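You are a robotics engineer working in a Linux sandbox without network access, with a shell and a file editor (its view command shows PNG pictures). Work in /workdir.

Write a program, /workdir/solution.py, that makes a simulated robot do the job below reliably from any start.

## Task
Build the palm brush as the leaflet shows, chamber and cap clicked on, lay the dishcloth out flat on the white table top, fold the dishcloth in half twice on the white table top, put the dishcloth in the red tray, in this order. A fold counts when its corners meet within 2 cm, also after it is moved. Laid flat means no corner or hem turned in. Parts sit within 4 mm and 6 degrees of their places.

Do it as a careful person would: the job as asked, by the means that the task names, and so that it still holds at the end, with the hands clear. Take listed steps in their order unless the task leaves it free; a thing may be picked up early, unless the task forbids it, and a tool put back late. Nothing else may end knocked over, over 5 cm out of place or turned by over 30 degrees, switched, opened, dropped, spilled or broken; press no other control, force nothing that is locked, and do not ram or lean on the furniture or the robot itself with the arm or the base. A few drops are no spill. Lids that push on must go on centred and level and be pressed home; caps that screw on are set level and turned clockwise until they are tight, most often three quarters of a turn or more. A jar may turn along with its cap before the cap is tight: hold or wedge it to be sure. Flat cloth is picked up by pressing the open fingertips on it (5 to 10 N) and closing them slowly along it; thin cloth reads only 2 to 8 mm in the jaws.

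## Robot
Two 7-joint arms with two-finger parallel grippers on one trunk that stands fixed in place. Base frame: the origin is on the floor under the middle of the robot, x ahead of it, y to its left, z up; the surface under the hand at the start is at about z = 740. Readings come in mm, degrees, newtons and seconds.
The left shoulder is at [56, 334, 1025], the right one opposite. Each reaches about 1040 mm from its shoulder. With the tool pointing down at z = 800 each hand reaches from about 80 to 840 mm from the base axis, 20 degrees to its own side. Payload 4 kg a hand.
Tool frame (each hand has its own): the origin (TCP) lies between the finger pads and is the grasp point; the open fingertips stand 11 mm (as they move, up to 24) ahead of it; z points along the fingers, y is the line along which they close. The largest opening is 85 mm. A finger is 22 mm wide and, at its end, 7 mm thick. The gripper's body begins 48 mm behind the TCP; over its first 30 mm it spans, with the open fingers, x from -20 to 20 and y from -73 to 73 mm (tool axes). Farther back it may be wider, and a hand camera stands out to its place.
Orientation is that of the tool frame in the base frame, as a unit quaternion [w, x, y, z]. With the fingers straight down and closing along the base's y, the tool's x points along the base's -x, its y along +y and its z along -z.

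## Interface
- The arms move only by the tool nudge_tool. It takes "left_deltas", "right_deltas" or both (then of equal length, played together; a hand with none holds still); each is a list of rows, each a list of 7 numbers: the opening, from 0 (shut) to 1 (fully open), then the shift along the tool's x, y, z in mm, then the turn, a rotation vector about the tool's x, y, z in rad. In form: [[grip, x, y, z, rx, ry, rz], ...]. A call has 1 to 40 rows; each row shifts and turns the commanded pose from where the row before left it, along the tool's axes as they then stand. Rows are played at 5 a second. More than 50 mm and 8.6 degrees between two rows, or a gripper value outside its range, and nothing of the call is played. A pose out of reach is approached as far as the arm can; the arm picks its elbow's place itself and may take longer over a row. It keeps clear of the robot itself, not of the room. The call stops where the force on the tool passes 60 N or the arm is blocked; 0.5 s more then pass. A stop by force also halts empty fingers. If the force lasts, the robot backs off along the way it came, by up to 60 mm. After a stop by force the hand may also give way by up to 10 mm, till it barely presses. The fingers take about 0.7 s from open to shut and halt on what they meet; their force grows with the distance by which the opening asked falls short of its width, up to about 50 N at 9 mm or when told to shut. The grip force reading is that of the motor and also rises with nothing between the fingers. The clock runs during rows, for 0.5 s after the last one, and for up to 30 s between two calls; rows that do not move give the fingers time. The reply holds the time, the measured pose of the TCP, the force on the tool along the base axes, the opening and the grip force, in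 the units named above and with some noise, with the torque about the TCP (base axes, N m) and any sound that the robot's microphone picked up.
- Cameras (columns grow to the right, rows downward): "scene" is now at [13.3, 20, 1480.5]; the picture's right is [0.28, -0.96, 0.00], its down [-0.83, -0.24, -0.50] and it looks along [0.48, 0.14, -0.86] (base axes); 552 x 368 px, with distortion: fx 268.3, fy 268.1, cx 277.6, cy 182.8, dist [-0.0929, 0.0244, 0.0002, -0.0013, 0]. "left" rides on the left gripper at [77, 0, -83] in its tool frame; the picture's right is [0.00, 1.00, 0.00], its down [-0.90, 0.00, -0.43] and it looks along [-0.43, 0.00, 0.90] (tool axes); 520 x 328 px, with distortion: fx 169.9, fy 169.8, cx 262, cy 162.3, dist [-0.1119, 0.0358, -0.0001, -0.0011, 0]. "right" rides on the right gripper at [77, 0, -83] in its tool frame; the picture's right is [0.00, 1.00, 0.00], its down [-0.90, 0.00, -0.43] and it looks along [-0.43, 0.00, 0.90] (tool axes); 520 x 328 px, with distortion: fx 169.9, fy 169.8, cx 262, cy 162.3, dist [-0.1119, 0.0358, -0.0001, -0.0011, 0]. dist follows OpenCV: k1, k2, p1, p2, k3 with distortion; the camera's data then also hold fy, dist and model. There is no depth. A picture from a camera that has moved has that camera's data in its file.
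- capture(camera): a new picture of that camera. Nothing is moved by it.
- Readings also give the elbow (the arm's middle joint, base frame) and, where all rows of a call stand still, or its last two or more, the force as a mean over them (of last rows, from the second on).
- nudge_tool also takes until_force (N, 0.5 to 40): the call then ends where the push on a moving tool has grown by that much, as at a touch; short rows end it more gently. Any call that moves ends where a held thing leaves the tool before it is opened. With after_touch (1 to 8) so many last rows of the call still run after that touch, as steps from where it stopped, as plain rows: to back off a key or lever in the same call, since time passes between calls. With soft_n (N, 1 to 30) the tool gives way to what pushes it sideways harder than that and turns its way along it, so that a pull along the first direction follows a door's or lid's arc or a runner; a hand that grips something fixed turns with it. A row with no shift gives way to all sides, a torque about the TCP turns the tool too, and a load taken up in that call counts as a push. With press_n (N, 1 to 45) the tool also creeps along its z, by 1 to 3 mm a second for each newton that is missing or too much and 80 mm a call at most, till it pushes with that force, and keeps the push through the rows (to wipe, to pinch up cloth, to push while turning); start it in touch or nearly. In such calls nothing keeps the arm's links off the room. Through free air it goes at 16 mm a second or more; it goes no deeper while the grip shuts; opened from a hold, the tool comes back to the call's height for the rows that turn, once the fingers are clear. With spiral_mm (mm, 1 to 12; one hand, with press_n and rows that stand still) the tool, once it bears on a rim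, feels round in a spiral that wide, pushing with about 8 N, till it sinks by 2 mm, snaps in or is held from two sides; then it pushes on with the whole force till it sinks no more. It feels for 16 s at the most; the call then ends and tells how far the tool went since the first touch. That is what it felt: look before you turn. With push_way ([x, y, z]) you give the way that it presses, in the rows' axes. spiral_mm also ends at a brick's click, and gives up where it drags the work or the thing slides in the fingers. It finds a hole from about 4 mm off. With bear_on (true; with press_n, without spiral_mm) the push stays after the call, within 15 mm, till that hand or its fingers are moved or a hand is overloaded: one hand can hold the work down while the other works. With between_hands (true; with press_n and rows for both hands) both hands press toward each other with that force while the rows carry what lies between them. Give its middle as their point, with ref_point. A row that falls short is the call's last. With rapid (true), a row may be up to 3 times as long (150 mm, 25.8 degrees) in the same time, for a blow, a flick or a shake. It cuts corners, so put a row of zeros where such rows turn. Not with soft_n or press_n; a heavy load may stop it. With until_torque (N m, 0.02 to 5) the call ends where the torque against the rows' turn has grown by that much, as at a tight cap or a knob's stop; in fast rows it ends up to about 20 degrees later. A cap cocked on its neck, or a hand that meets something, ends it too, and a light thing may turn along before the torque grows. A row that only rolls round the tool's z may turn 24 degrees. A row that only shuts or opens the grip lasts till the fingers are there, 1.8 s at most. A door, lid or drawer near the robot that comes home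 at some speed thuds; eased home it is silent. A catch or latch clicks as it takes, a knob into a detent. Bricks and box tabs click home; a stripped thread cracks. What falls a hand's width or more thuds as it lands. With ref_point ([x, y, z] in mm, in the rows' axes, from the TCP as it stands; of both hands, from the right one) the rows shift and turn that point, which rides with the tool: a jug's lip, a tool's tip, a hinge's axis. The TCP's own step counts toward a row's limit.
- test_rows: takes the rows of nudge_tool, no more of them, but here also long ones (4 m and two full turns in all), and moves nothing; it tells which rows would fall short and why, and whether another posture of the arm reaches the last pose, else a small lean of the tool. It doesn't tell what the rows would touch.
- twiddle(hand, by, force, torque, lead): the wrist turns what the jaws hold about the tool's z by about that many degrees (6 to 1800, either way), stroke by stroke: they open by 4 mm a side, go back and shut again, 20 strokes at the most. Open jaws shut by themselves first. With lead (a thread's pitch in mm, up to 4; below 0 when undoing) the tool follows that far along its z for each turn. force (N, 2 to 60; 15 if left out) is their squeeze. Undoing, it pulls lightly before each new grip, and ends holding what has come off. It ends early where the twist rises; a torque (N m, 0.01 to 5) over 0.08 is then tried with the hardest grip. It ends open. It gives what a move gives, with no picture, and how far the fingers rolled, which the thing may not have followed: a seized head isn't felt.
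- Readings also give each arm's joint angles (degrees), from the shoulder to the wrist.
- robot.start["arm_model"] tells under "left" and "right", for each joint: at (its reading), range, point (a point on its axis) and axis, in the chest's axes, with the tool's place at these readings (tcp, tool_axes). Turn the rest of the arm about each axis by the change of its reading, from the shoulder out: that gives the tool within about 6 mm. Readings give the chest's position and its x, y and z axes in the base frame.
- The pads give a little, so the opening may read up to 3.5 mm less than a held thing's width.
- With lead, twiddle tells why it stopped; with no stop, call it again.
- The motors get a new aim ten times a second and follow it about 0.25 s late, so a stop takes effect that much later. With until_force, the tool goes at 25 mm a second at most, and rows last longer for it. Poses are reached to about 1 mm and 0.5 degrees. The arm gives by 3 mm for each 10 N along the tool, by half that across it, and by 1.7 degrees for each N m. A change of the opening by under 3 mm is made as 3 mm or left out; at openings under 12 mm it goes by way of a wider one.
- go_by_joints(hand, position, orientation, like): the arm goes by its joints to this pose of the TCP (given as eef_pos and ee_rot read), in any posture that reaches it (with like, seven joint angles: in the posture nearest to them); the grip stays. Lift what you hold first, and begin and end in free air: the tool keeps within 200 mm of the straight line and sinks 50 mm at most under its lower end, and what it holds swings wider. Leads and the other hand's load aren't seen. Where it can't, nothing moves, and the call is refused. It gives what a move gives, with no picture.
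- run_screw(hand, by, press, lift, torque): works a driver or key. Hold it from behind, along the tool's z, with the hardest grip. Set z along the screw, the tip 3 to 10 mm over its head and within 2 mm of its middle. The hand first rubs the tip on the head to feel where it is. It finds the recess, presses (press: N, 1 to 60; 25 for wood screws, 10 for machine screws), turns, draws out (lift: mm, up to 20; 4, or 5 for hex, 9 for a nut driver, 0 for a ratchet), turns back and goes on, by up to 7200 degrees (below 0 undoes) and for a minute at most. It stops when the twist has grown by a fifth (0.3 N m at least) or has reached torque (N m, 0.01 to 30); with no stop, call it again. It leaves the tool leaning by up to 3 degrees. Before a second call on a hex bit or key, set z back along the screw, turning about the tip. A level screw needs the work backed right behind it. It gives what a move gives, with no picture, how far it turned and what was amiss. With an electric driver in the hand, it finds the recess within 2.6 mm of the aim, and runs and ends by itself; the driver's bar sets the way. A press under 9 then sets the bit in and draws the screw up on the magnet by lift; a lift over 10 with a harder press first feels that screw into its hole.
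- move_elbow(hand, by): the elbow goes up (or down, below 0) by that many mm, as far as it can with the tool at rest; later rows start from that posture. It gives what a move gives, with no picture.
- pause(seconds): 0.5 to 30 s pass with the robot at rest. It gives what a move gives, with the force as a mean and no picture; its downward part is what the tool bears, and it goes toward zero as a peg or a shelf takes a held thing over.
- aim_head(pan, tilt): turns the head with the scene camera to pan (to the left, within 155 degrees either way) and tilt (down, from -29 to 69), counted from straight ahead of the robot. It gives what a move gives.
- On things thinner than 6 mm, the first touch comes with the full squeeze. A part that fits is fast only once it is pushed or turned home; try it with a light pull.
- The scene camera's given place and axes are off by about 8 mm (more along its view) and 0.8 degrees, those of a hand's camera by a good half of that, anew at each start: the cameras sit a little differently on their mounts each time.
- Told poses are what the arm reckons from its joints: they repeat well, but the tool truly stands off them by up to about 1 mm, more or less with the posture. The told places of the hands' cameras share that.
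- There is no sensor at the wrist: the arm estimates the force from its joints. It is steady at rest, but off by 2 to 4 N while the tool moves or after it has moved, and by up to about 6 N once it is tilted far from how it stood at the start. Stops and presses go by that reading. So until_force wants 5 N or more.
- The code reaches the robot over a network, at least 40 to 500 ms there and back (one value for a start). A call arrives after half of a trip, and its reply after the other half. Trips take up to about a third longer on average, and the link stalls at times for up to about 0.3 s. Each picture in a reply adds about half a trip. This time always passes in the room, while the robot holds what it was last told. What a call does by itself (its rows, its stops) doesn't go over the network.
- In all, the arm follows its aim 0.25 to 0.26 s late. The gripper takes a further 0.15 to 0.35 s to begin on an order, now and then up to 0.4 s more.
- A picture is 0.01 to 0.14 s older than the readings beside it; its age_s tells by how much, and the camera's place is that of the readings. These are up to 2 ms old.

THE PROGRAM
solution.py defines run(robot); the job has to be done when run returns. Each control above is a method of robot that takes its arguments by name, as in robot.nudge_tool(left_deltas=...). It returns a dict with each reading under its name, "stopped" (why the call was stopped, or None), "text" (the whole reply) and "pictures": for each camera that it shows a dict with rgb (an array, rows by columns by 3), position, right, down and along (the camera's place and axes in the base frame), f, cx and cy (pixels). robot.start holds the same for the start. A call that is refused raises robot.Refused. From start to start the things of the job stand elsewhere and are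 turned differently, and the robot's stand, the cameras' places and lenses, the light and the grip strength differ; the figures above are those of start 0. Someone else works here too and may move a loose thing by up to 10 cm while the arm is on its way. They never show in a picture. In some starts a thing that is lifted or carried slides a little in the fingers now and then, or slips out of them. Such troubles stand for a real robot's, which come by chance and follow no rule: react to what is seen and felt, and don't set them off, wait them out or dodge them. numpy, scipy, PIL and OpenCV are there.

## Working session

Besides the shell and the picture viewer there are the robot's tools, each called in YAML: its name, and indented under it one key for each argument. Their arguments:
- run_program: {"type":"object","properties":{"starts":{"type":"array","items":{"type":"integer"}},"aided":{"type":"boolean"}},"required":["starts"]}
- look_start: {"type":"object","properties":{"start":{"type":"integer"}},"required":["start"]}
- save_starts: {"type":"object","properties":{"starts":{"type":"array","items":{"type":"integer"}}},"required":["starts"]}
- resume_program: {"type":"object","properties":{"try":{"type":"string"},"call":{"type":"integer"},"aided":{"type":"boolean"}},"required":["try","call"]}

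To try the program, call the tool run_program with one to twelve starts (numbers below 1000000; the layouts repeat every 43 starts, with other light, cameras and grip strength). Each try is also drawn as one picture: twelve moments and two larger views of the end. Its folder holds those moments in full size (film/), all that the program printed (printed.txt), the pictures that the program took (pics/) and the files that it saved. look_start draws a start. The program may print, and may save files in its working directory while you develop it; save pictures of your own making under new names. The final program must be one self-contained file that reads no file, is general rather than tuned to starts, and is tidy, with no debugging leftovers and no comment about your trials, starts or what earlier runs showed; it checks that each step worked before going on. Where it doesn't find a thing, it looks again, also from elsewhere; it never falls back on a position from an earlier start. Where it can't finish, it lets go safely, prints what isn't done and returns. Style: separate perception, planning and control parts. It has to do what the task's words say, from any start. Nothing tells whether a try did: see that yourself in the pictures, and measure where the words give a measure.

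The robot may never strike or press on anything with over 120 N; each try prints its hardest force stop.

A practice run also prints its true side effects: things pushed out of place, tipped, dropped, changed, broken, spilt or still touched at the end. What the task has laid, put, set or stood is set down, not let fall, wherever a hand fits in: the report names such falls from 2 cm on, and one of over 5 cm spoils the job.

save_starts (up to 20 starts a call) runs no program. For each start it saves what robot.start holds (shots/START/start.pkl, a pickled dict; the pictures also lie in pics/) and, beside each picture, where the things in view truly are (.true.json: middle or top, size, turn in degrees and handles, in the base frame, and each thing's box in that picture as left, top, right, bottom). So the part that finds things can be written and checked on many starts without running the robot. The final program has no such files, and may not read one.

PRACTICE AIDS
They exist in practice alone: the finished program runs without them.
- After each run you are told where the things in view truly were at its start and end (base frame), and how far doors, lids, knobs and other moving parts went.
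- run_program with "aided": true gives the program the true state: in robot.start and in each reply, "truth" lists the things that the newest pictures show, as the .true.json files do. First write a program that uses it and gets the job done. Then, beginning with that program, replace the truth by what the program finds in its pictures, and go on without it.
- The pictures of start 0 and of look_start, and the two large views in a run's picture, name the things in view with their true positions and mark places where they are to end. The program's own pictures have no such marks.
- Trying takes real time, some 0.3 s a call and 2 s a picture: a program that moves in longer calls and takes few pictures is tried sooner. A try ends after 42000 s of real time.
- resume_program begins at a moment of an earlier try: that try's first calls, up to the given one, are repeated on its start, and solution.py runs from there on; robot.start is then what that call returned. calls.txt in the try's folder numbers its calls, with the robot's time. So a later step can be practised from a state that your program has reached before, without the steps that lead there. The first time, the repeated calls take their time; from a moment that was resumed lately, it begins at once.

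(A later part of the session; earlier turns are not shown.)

```bash
cd /workdir
cat f/25_tray.py f/30_cloth.py f/70_job.py f/80_run.py
```

```text
@dataclass(frozen=True)
class Tray:
    centre: np.ndarray
    yaw: float  # of its longer sides

    @property
    def axes(self):
        return np.array([toward(self.yaw), toward(self.yaw + 90)])

    @property
    def corners(self):
        signs = np.array([[1, 1], [-1, 1], [-1, -1], [1, -1]])
        return self.centre + signs * np.array(TRAY_SIZE) / 2 @ self.axes

    def rim(self):
        """Points along the outside of the rim, and the way out at each."""
        points, outward = [], []
        for a, b in zip(self.corners, np.roll(self.corners, -1, axis=0)):
            points += list(np.linspace(a, b, 21)[2:-2])
            outward += [-left_of(unit(b - a))] * 17
        return at_height(points, TRAY_RIM_Z), at_height(outward, 0.0)


def find_tray(view):
    """The tray as roughly as one picture from afar tells, or None."""
    top = TopView(view, TRAY_RIM_Z - 6, (150, -450), (800, 500), 3.0)
    for patch in top.patches((top.red > 0.6) & (top.blue > -0.3) & top.seen):
        centre, size, angle = cv2.minAreaRect(cv2.findNonZero(patch.astype(np.uint8)))
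        if all(abs(side * top.cell - np.mean(TRAY_SIZE)) < 30 for side in size):
            return Tray(top.place(centre), 90 - angle)
    return None


def fit_tray(views, rough, calibrate=False):
    """Fit the tray's rim to pictures of one camera and, if asked, that camera's mount error.

    Returns the tray, the mount error and the typical misfit in mm.
    """
    def rim_pixels(tray, reach):
        found = [find_edges(view, view.tints[..., 0], *tray.rim(), reach) for view in views]
        return [(pixels[contrast > 0.3], contrast > 0.3) for pixels, contrast in found]

    def misfits(guess, edges):
        points, outward = Tray(guess[:2], guess[2]).rim()
        parts = [guess[3:4] * 0.3, guess[4:7] * 0.15, guess[7:] * 1.5]
        for view, (pixels, good) in zip(views, edges):
            if calibrate:
                view.correct(guess[4:])
            if good.any():
                off = ((view.on_plane(pixels, TRAY_RIM_Z) - points[good, :2]) * outward[good, :2]).sum(1)
                parts.append(off - guess[3] * (view.position[2] - TRAY_RIM_Z) / view.focal[0])
        return np.concatenate(parts)

    results = []
    for quarter in (0, 90):
        guess = np.array([*rough.centre, rough.yaw + quarter, *np.zeros(7)])
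        for reach in (28.0, 10.0, 7.0):
            for view in views if calibrate else []:
                view.correct(guess[4:])
            edges = rim_pixels(Tray(guess[:2], guess[2]), reach)
            guess = least_squares(misfits, guess, args=(edges,), loss="soft_l1", f_scale=0.5,
                                  max_nfev=15).x
        left = np.abs(misfits(guess, edges)[7:])
        shown = sum(view.shows(view.project(Tray(guess[:2], guess[2]).rim()[0])).sum() for view in views)
        misfit = float(np.percentile(left, 90)) if len(left) > max(0.85 * shown, 30) else math.inf
        results.append((Tray(guess[:2], guess[2]), guess[4:], misfit))
    return min(results, key=lambda result: result[2])
@dataclass(frozen=True)
class Table:
    """The two edges of the white table top that lie near the work."""

    front: float
    right: float


def find_table(view):
    top = TopView(view, TABLE_Z, (120, -780), (640, 0), 3.0)
    white = top.shape(cv2.MORPH_OPEN, (np.hypot(top.red, top.blue) < 0.17) & (top.light > -0.75), 15)
    for patch in top.patches(white & top.seen)[:1]:
        x, y = np.moveaxis(np.where(patch[..., None], top.places, np.inf), -1, 0)
        fronts, rights = x.min(axis=0)[patch.any(axis=0)], y.min(axis=1)[patch.any(axis=1)]
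        return Table(float(np.percentile(fronts, 25)), float(np.percentile(rights, 35)))
    return None


def refine_table(views, rough):
    """The table's edges from the hands' cameras, which see the white end close by; or None."""
    along = np.arange(30, 330, 4.0)
    edges = []
    for axis, outward in enumerate(-np.eye(3)[:2]):
        points = at_height([rough.front, rough.right] + np.outer(along, np.eye(2)[1 - axis]), TABLE_Z)
        found = []
        for view in views:
            white = np.exp(view.tints[..., 1] + view.tints[..., 2])
            pixels, contrast = find_edges(view, white, points, np.tile(outward, (len(points), 1)), (26, 44)[axis])
            places = at_height(view.on_plane(pixels, TABLE_Z), TABLE_Z)
            tints = view.sample(view.project(places - 7 * outward)[None], view.tints)[0]
            found += list(places[(contrast > 0.15) & (np.abs(tints[:, :2]).max(axis=1) < 0.1) & (tints[:, 2] > -0.6), axis])
        if len(found) < 10:
            return None
        edges.append(float(np.median(found)))
    return Table(*edges)


@dataclass(frozen=True)
class Corner:
    """A point of the cloth's outline that sticks out."""

    place: np.ndarray
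    outward: np.ndarray
    quality: float  # 1 for one of the cloth's own corners lying open, 0 for a round fold
    even: bool = False  # whether two hems of the same colour meet here


@dataclass(frozen=True)
class Frame:
    """The corners of a flat or folded cloth, anticlockwise, and how far short of each the outline stays."""

    corners: np.ndarray
    cuts: np.ndarray

    @property
    def sides(self):
        return np.linalg.norm(np.roll(self.corners, -1, axis=0) - self.corners, axis=1)

    @property
    def middles(self):
        return (np.roll(self.corners, -1, axis=0) + self.corners) / 2

    def fits(self, first, second, cut):
        """Whether its sides have lengths within these ranges, in turn, and no corner lacks more than cut."""
        low, high = np.transpose([first, second] * 2)
        return bool(((low < self.sides) & (self.sides < high) & (self.cuts < cut)).all())


class Cloth:
    """The cloth's outline on the table, and its pattern."""

    def __init__(self, outline, whole, blue_at):
        self.outline = outline  # anticlockwise, a point each millimetre
        self.whole = whole  # whether all of it was in view
        self.blue_at = blue_at
        moments = cv2.moments(outline.astype(np.float32))
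        self.area = moments["m00"]
        self.centre = np.array([moments["m10"], moments["m01"]]) / self.area

    def _edge(self, index, first, last):
        """The middle and direction of a stretch of the outline, and how far it strays from straight."""
        points = self.outline[np.arange(index + first, index + last) % len(self.outline)]
        middle = points.mean(axis=0)
        way = np.linalg.svd(points - middle, full_matrices=False)[2][0]
        return middle, way * np.sign(way @ (points[-1] - points[0])), np.abs((points - middle) @ left_of(way)).max()

    def _pattern_match(self, place, first, second):
        """How well the stripes between two edges agree with a corner's, and whether just one hem is pale."""
        spots = grid_of((3, 3), (66, 66), 2.0)
        blue = np.nan_to_num(self.blue_at(place + spots @ [first, second])).ravel()
        shifts = list(itertools.product((-1, 2, STRIPE_WIDTH - 1, STRIPE_WIDTH + 2), repeat=2))
        patterns = [((spots + shift) % STRIPE_PITCH > STRIPE_WIDTH).all(axis=-1).ravel() for shift in shifts]
        matches = np.corrcoef([blue + 1e-6 * spots[..., 0].ravel(), *patterns])[0, 1:]
        return float(matches.max()), bool(np.ptp(shifts[matches.argmax()]) > STRIPE_WIDTH / 2)

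    def _bend(self, index, near, far):
        """Where the stretches of outline on either side of a point meet: place, directions, turn and stray."""
        (before, coming, stray), (after, going, other) = self._edge(index, -far, -near), self._edge(index, near, far)
        place = before + coming * np.linalg.lstsq(np.array([coming, going]).T, after - before, rcond=None)[0][0]
        return place, coming, going, wrap(heading(going) - heading(coming)), max(stray, other)

    def corner_toward(self, direction):
        """The point that lies farthest this way; of a corner, the point where its edges meet."""
        index = int((self.outline @ toward(direction)).argmax())
        _, coming, _, turn, _ = self._bend(index, 3, 22)
        tip = Corner(self.outline[index], -left_of(toward(heading(coming) + turn / 2)), 0.45 * ramp(turn, 35, 90))
        for _ in range(3):
            place, coming, going, turn, stray = self._bend(index, 10, 48)
            if not 50 < turn < 150:
                return tip
            index = int(np.linalg.norm(self.outline - place, axis=1).argmin())
        point, outward = self.outline[index], -left_of(toward(heading(coming) + turn / 2))
        cut = norm(place - point) * np.sign((place - point) @ outward)
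        match, mixed = self._pattern_match(place, -coming, going)
        quality = ramp(turn, 50, 75) * ramp(cut, 20, 10) * ramp(stray, 9, 3) * (1 + 2 * ramp(match, 0.4, 0.82)) / 3
        corner = Corner(place if cut < 11 else point, outward, float(quality), match > 0.65 and not mixed)
        return max(tip, corner, key=lambda found: found.quality)

    def frame(self, line):
        """The four-sided frame that fits the outline, its first side running about along line."""
        centre, _, angle = cv2.minAreaRect(self.outline.astype(np.float32))
        angle = line + wrap(angle - line, 90)
        axes = np.array([toward(angle), toward(angle + 90)])
        local = (self.outline - centre) @ axes.T
        half, corners = np.abs(local).max(axis=0), []
        for signs in ((-1, -1), (1, -1), (1, 1), (-1, 1)):
            inside = half - local * signs
            edges = []
            for along, across, length, breadth in ((*inside.T, *half), (*inside.T[::-1], *half[::-1])):
                near = (along > 0.2 * length) & (along < 1.1 * length) & (across < 0.7 * breadth)
                edges.append(np.polyfit(along[near], across[near], 1) if near.sum() > 8 else (0.0, 0.0))
            (slope, offset), (other_slope, other_offset) = edges
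            meeting = np.linalg.lstsq([[-slope, 1], [1, -other_slope]], [offset, other_offset], rcond=None)[0]
            corners.append(centre + (half - meeting) * signs @ axes)
        return Frame(np.array(corners), cKDTree(self.outline).query(corners)[0])

    def extremes(self):
        """All corners and bulges, at least 30 mm apart."""
        found = []
        for corner in sorted(map(self.corner_toward, range(0, 360, 12)), key=lambda corner: -corner.quality):
            if all(norm(corner.place - other.place) > 30 for other in found):
                found.append(corner)
        return found

    def likeness(self, other):
        """How well two sights of the cloth agree where both show the table; near 1 if it has not moved."""
        places = grid_of(self.outline.min(axis=0) - 30, self.outline.max(axis=0) + 30, 3.0)
        blues = np.array([cloth.blue_at(places).ravel() for cloth in (self, other)])
        blues = blues[:, np.isfinite(blues).all(axis=0)]
        return float(np.corrcoef(blues)[0, 1]) if blues.size > 200 else 0.0


def find_cloth(views, table, cell=1.5):
    """The cloth on the table in these pictures, or None. It is deep blue with pale stripes, also along two hems."""
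    tops = [TopView(view, TABLE_Z + 1, (table.front + 2, table.right - 20), (880, 360), cell) for view in views]
    top, seen = tops[0], np.any([top.seen for top in tops], axis=0)
    blue = np.min([np.where(top.seen, np.minimum(top.blue - top.red, 3.5 * top.blue), 9) for top in tops], axis=0) * seen
    for patch in top.patches(top.shape(cv2.MORPH_CLOSE, blue > 0.45, 20))[:1]:
        if patch.sum() * cell ** 2 < 3000:
            break
        near = top.shape(cv2.MORPH_DILATE, patch, 26)
        around = (top.shape(cv2.MORPH_DILATE, patch, 60) & ~near & seen & (np.abs(blue) < 0.13)).astype(np.float32)
        bare = cv2.GaussianBlur(blue * around, (0, 0), 20 / cell) / (cv2.GaussianBlur(around, (0, 0), 20 / cell) + 1e-4)
        pale = top.shape(cv2.MORPH_OPEN, near & (cv2.GaussianBlur(blue, (0, 0), 0.8) - bare > 0.1), 4)
        hems = top.shape(cv2.MORPH_OPEN, top.shape(cv2.MORPH_CLOSE, pale, 30) & ~patch, 6)
        patch = top.shape(cv2.MORPH_CLOSE, patch | hems, 22)
        return Cloth(top.outline(patch), not (top.shape(cv2.MORPH_DILATE, patch, 8) & ~seen).any(),
                     lambda places: top.read(np.where(seen, blue, np.nan), places))
    return None
# ======================================================================================
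# The job
# ======================================================================================

def report(text):
    print(text)


def persist(what, step, tries, recover):
    """Do a step, recovering and starting it anew when it goes wrong."""
    for _ in range(tries):
        try:
            return step()
        except Trouble as trouble:
            report(f"{what}: {trouble}")
            recover()
    raise Trouble(f"could not {what}")


class Lookout:
    """Takes the pictures that tell where things are."""

    def __init__(self, arms):
        self.arms = arms
        self.last = None  # the latest overview and the count of calls when it was taken
        arms.park()
        arms.call("aim_head", pan=0, tilt=56)

    def overview(self):
        """The whole table from the head, with both hands out of the way."""
        if self.last is None or self.last[1] != self.arms.calls:
            self.arms.park()
            self.last = self.arms.look("scene"), self.arms.calls
        return self.last[0]

    def from_high(self, hand, place):
        """A picture straight down at a place, from above the leaflets' tops."""
        yaw = heading(place - SHOULDER[hand][:2]) + SIDE[hand] * 170
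        self.arms.fly({hand: camera_above(hand, place, 1020, yaw, FULL_OPEN)})
        return self.arms.look(hand)

    def search(self, find, what):
        """Find something from the head or, failing that, with each hand from high above."""
        found = find(self.overview())
        for hand in HANDS:
            for place in ([620, SIDE[hand] * 120], [400, SIDE[hand] * 250]):
                if found is None:
                    found = find(self.from_high(hand, np.array(place, float)))
                    self.arms.park()
        if found is None:
            raise Trouble(f"the {what} is not to be seen")
        return found

    def locate(self, part, base, avoid=()):
        """The rough place of a part. A second look tells a far one from its drawing on a leaflet."""
        avoid = list(avoid)
        for _ in range(4):
            place = self.search(lambda view: find_part(view, part, base=base, avoid=avoid), part.name)
            if place[0] < LEAFLET_FOOT + 40:
                return place
            view = self.from_high(nearer_hand(place), place - [40, 0])
            if find_part(view, part, (place - 14, place + 14), base) is not None:
                return place
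            avoid.append(place)
        raise Trouble(f"the {part.name} is not to be seen")

    def calibrate(self, hand):
        """Learn how the hand's camera sits on its mount from four pictures of the tray."""
        rough, views = self.search(find_tray, "tray"), []
        for turn, z in ((45, 990), (135, 900), (225, 900), (315, 990)):
            yaw = heading(rough.centre - SHOULDER[hand][:2]) + SIDE[hand] * turn
            self.arms.fly({hand: camera_above(hand, rough.centre - toward(yaw) * 45, z, yaw, FULL_OPEN)})
            views.append(self.arms.look(hand))
        tray, error, misfit = fit_tray(views, rough, calibrate=True)
        if misfit > 1.2:
            raise Trouble("the pictures of the tray do not agree")
        self.arms.mount_error[hand] = error
        view = self.overview()
        rough = find_tray(view)
        if rough is not None and norm(tray.centre - rough.centre) < 30:
            self.arms.mount_error["scene"][:3] += at_height(tray.centre - rough.centre, 0.0) @ view.told_axes
            self.last = None
def run(robot):
    arms = Arms(robot)
    undone = ["build the palm brush", "lay the dishcloth flat, fold it twice and put it in the tray"]
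    try:
        lookout = Lookout(arms)
        for hand in HANDS:
            persist(f"calibrate the {hand} camera", lambda: lookout.calibrate(hand), 3, arms.park)
        builder = BrushBuilder(arms, lookout)
        builder.build()
        undone.pop(0)
        ClothFolder(arms, lookout, builder.place).work()
        builder.check()
        arms.park()
        report("The job is done.")
    except Trouble as trouble:
        report(f"Giving up: {trouble}. Not done: {'; '.join(undone)}.")
```

```bash
cd /workdir && cat f/20_view.py | sed -n 1,100p; sed -n 90,273p f/54_clothplan.py
```

```text
# ======================================================================================
# Perception
# ======================================================================================

class View:
    """A picture with the place of its camera; tool is the pose of the hand that carries it."""

    def __init__(self, picture, mount_error, tool=None):
        self.rgb = np.asarray(picture["rgb"], np.float32)
        self.focal = np.array([picture["f"], picture.get("fy", picture["f"])], float)
        self.centre = np.array([picture["cx"], picture["cy"]], float)
        self.distortion = np.array(picture.get("dist", np.zeros(5)), float)
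        self.told_position = np.array(picture["position"], float)
        told = np.array([picture["right"], picture["down"], picture["along"]], float).T
        self.told_axes = Rotation.from_matrix(told).as_matrix()
        self.correct(mount_error)
        self.last_row = self._gripper_rows(tool)
        self.tints = self._tints()

    def _gripper_rows(self, tool):
        """For each column, the row where the gripper may begin."""
        rows, columns = self.rgb.shape[:2]
        if tool is None:
            return np.full(columns, rows - 2.0)
        half, tip = tool.width / 2, finger_reach(tool.width) + 5
        outline = np.array([[22, -100, -50], [15, -half - 16, tip], [15, half + 16, tip], [22, 100, -50],
                            [15, 5 - half, tip], [15, half - 5, tip], [22, 0, -38]])
        u, v = self.project(tool.tcp + outline @ tool.axes.T).T
        last = np.interp(np.arange(columns), u[:4], v[:4], left=rows, right=rows)
        last[int(u[4]):int(u[5])] = v[6]
        return np.minimum(last, rows - 2.0)

    def _tints(self):
        """Per pixel: red and blue against green, and lightness; logarithms, 0 on the table."""
        red, green, blue = np.moveaxis(np.log(cv2.GaussianBlur(self.rgb, (0, 0), 0.7) + 4), -1, 0)
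        tints = np.dstack([red - green, blue - green, green])
        pixels = self.project(at_height(grid_of(*WORK_AREA, 12.0), TABLE_Z))
        table = self.sample(pixels, tints)[self.shows(pixels)]
        table = table[np.abs(table[:, :2]).max(axis=1) < 0.22]
        if len(table) < 10:
            return tints - [0, 0, np.percentile(green, 90)]
        return tints - np.median(table[table[:, 2] >= np.median(table[:, 2])], axis=0)

    def correct(self, mount_error):
        """Apply the camera's error on its mount: a shift and a turn, in its own axes."""
        self.position = self.told_position + self.told_axes @ mount_error[:3]
        self.axes = self.told_axes @ turning(mount_error[3:])

    def project(self, points):
        """Pixels (column, row) of points; far outside the picture for those out of view."""
        local = (np.asarray(points, float) - self.position) @ self.axes
        depth = np.maximum(local[..., 2], 1e-3)
        x, y = np.clip(local[..., 0] / depth, -4, 4), np.clip(local[..., 1] / depth, -4, 4)
        k1, k2, p1, p2, k3 = self.distortion
        r2 = x * x + y * y
        gain = 1 + r2 * (k1 + r2 * (k2 + r2 * k3))
        bent = np.stack([x * gain + 2 * p1 * x * y + p2 * (r2 + 2 * x * x),
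                         y * gain + 2 * p2 * x * y + p1 * (r2 + 2 * y * y)], axis=-1)
        return bent * self.focal + self.centre

    def on_plane(self, pixels, z):
        """Where the rays through these pixels meet the level plane at height z."""
        bent = (np.asarray(pixels, float).reshape(-1, 1, 2) - self.centre) / self.focal
        stop = (cv2.TERM_CRITERIA_COUNT, 25, 0)
        flat = cv2.undistortPointsIter(bent, np.eye(3), self.distortion, None, None, stop)
        rays = at_height(flat[:, 0], 1.0) @ self.axes.T
        return self.position[:2] + rays[:, :2] * ((z - self.position[2]) / rays[:, 2:])

    def sample(self, pixels, image=None):
        pixels = np.asarray(pixels, np.float32)
        return cv2.remap(self.rgb if image is None else image, pixels[..., 0], pixels[..., 1],
                         cv2.INTER_LINEAR, borderMode=cv2.BORDER_REPLICATE)

    def shows(self, pixels):
        """Which pixels lie in the picture and clear of the gripper."""
        u, v = pixels[..., 0], pixels[..., 1]
        column = np.clip(u, 0, len(self.last_row) - 1).astype(int)
        return (u > 1) & (u < len(self.last_row) - 2) & (v > 1) & (v < self.last_row[column])


class TopView:
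    """A picture redrawn as a map of the level plane at height z."""

    def __init__(self, view, z, low, high, cell):
        self.cell = cell
        self.places = grid_of(low, high, cell)
        pixels = view.project(at_height(self.places, z))
        self.seen = view.shows(pixels)
        self.tints = view.sample(pixels, view.tints)
        self.red, self.blue, self.light = np.moveaxis(self.tints, -1, 0)

    def place(self, cells):
        """Places of cells given in OpenCV's order."""
        return self.places[0, 0] + np.asarray(cells, float)[..., ::-1] * self.cell

    def read(self, values, places):
        """The values of a map at these places."""
        rows, columns = np.moveaxis((places - self.places[0, 0]) / self.cell, -1, 0).astype(np.float32)
        return cv2.remap(values.astype(np.float32), columns, rows, cv2.INTER_LINEAR)

    Its stops are (mm ahead of where they let go, height, forward lean).
    """

    down: tuple
    opening: float
    away: tuple
    covers: tuple  # the laid cloth's extent: behind, ahead and across
    home: tuple = ()  # where its middle lies best for the next step
    lines: tuple = ()


SPREADING = Stroke(((-305, 300, 0), (-290, 272, 0), (-225, 228, 0), (-25, 22, 0), (0, 7, 0)), 35,
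                   ((0, 40, 0),), (262, 34, 296), (492, -220), (90,))
FIRST_FOLD = Stroke(((-185, 155, 0), (-150, 132, 5), (-25, 32, 18), (0, 9, 25)), 26,
                    ((20, 22, 25), (20, 70, 10)), (128, 20, 296), (430, -220), (5,))


@dataclass(frozen=True)
class Lay:
    """A stroke placed on the table; the hold is that at which the hands let go."""

    hold: Hold
    stroke: Stroke

    @staticmethod
    def around(centre, line, hold, stroke):
        """The lay that leaves the cloth's middle at centre."""
        hold = replace(hold, line=line)
        return Lay(replace(hold, middle=centre + hold.forward * (stroke.covers[0] - stroke.covers[1]) / 2), stroke)

    @property
    def centre(self):
        return self.hold.middle - self.hold.forward * (self.stroke.covers[0] - self.stroke.covers[1]) / 2

    def _hold_at(self, ahead):
        return replace(self.hold, middle=self.hold.middle + self.hold.forward * ahead)

    def stops(self, stops, width=0.0):
        return [self._hold_at(ahead).poses(TABLE_Z + height, lean, width) for ahead, height, lean in stops]

    def way_from(self, hold):
        """The stops that lead from above where the cloth was taken to the start of the stroke."""
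        ahead, height, lean = self.stroke.down[0]
        start = self._hold_at(ahead)
        return [replace(start, middle=hold.middle + (start.middle - hold.middle) * share,
                        line=hold.line + (start.line - hold.line) * share).poses(TABLE_Z + height, lean * share)
                for share in (0, 0.25, 0.5, 0.75, 1)]

    def footprint(self):
        behind, ahead, across = self.stroke.covers
        shares = grid_of((-0.5, -0.5), (0.51, 0.51), 0.1).reshape(-1, 2)
        return self.centre + shares * [behind + ahead, across] @ [self.hold.forward, toward(self.hold.line)]

    def ease(self, bench):
        """The hands' least clearance on the way, less a charge for leaning otherwise than planned."""
        stroke = self.stroke
        try:
            stops = self.stops([stroke.down[0]]) + self.stops([stroke.down[-1], stroke.away[0]], stroke.opening)
        except Trouble:
            return -100.0
        strain = max(abs(norm(pose.lean) - stroke.down[-1][2]) for pose in stops[1].values())
        return min(12.0, *(bench.clearance(stop) for stop in stops)) - 0.3 * strain * (stroke is not SPREADING)


def plan_lay(hold, stroke, bench):
    """The best place on the table for a stroke."""
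    lays = [Lay.around(np.array(stroke.home) + shift, line, hold, stroke) for line in stroke.lines
            for shift in grid_of((-45, -210), (76, 1), 15.0).reshape(-1, 2)]
    ranked = sorted(((1.5 * min(bench.room(lay.footprint()), 32) - 0.08 * norm(lay.centre - stroke.home)
                      - 0.3 * abs(lay.centre[0] - stroke.home[0]) * (stroke is SPREADING)
                      - 0.1 * abs(lay.hold.line - stroke.lines[0]), lay) for lay in lays), key=lambda pair: -pair[0])
    best = -math.inf, None
    for merit, lay in ranked:
        if merit + 2 * 12 > best[0]:
            best = max(best, (merit + 2 * lay.ease(bench), lay), key=lambda pair: pair[0])
    return best[1]


def hold_across(frame):
    """The hold just inside the middles of the flat cloth's left and right hems."""
    left, right = frame.middles[[1, 3]]
    inset = unit(left - right) * 12
    return WIDE_HOLD.between(left - inset, right + inset)


def corner_pinches(hand, corner):
    """The poses that close along a corner's diagonal.

    The cloth creases readily across the corners where a pale hem meets a blue one, so both fingers
    go on it there and leave the tip free. At the stiffer corners the outer finger stays on the table.
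    """
    out, poses = corner.outward, []
    flap, roll = (-12.0, 2.2) if corner.even else (CORNER_FLAP, 0.0)
    middle = corner.place - out * (flap + CORNER_BITE / 2)
    for yaw in (heading(out) + 90, heading(out) - 90):
        pose = Pose.at_tip(at_height(middle, TABLE_Z + 8), unwound(hand, middle, yaw), out * roll, CORNER_BITE)
        if 8 < wrist_turn(hand, middle, pose.yaw) < 335:
            with suppress(Trouble):
                poses.append(pitched(hand, pose))
    return poses


def corner_pairs(cloth):
    """Pairs of corners (left, right) to hang the cloth from, best first, each with its merit and way to lay."""
    pairs = []
    for left, right in itertools.permutations(cloth.extremes(), 2):
        across = left.place - right.place
        skew, span = abs(wrap(heading(across) - 90)), norm(across)
        if skew < 65 and 120 < span < CLOTH_SIDE + 25:
            way = -1 if left_of(across) @ (cloth.centre - right.place) > 0 else 1
            beyond = ((cloth.outline - right.place) @ left_of(unit(across)) * way).max()
            merit = left.quality + right.quality + span / 400 - beyond / 150 - skew / 200 - 0.1 * way
            pairs.append((merit, way, (left, right)))
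    return sorted(pairs, key=lambda pair: -pair[0])


def plan_hanging(corners, way, centre, bench):
    """The pinches at two corners and the hold that hangs the cloth from them; None if there is no room."""
    plans = []
    for pair in itertools.product(*map(corner_pinches, HANDS, corners)):
        yaws = [pose.yaw + wrap(SIDE[hand] * (90 + 45 * way) - heading(corner.outward))
                for hand, pose, corner in zip(HANDS, pair, corners)]
        left, right = (pose.tip[:2] for pose in pair)
        hold = Hold(tuple(yaw - 90 for yaw in yaws), min(norm(left - right), 230), (left + right) / 2, way=way)
        pinches = dict(zip(HANDS, pair))
        turns = [wrist_turn(hand, [x, centre[1] + SIDE[hand] * 120], yaw) for x in (335, 650) for hand, yaw in zip(HANDS, yaws)]
        gap = min(bench.clearance(pinches), bench.clearance(replace(hold, middle=centre).poses(1000)))
        if gap > 6 and all(5 < turn < 338 for turn in turns) and max(norm(pose.lean) for pose in pair) < 32:
            winding = sum(abs(abs(yaw) - 90) for yaw in yaws)
            plans.append((min(gap, 20) - 0.02 * winding, pinches, hold))
    return max(plans, key=lambda plan: plan[0])[1:] if plans else None


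def plans_for_spreading(cloth, bench, clean):
    """Pinches and holds for hanging the cloth, best first; if clean, only by neighbouring corners that lie open."""
    for _, way, (left, right) in corner_pairs(cloth):
        if not clean or (min(left.quality, right.quality) >= OPEN_CORNER and left.even != right.even):
            plan = plan_hanging((left, right), way, bench.middle, bench)
            if plan:
                yield plan


def plan_trail(hand, direction, bench):
    """The stops that hang the cloth from one hand and draw it out on the table."""
    yaw = unwound(hand, bench.middle, direction + SIDE[hand] * 90)
    return [{hand: reaching(hand, Pose.at_tip(at_height(bench.middle + toward(direction) * ahead, TABLE_Z + height), yaw))}
            for ahead, height in ((-150, 430), (-160, 385), (-115, 300), (150, 22), (170, 7))]


def plan_presses(starts, ends, bench):
    """Poses in which the closed hands can slide between these places, clear of all else; or None."""
    options = []
    for hand, start, end in zip(HANDS, starts, ends):
        poses = []
        for yaw in usable_yaws(hand, start, 45)[1:]:
            lean = max((reaching(hand, Pose.at_tip(at_height(place, TABLE_Z), yaw)).lean for place in (start, end)), key=norm)
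            poses.append([Pose.at_tip(at_height(place, TABLE_Z + 10), yaw, lean) for place in (start, end)])
        options.append(poses)
    gap, best = max(((min(bench.clearance(dict(zip(HANDS, stop))) for stop in zip(*pair)), pair)
                     for pair in itertools.product(*options)), key=lambda plan: plan[0])
    return {hand: way[0] for hand, way in zip(HANDS, best)} if gap > 6 else None


def plan_drawing(cloth, bench):
    """Where to press on two tips of the cloth and how to draw them apart, away from the rest of it; or None."""
    for _, way, corners in corner_pairs(cloth)[:6]:
        starts = np.array([corner.place - corner.outward * 12 for corner in corners])
        x = np.clip(-way * ((-way * starts[:, 0]).max() + 25), bench.table.front + 60, 640)
        ends = np.array([[x, bench.middle[1] + SIDE[hand] * 135] for hand in HANDS])
        poses = plan_presses(starts, ends, bench)
        if poses and np.linalg.norm(ends - starts, axis=1).max() > 20:
            return poses, dict(zip(HANDS, ends - starts))
    return None


def plan_slide(cloth, bench):
    """Where to slide a heap: toward the robot, so that its far corners trail out of it."""
    x = np.clip(cloth.centre[0] - 140, max(bench.table.front + 110, 400), 470)
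    return np.array([x, min(max(cloth.centre[1], bench.table.right + 190), bench.middle[1])])


def survey_poses(centre, z):
    """Both hands above the cloth, each camera taking in one half of it."""
    return {hand: camera_above(hand, centre + [0, SIDE[hand] * 68], z, SIDE[hand] * 90, 0.0) for hand in HANDS}
```

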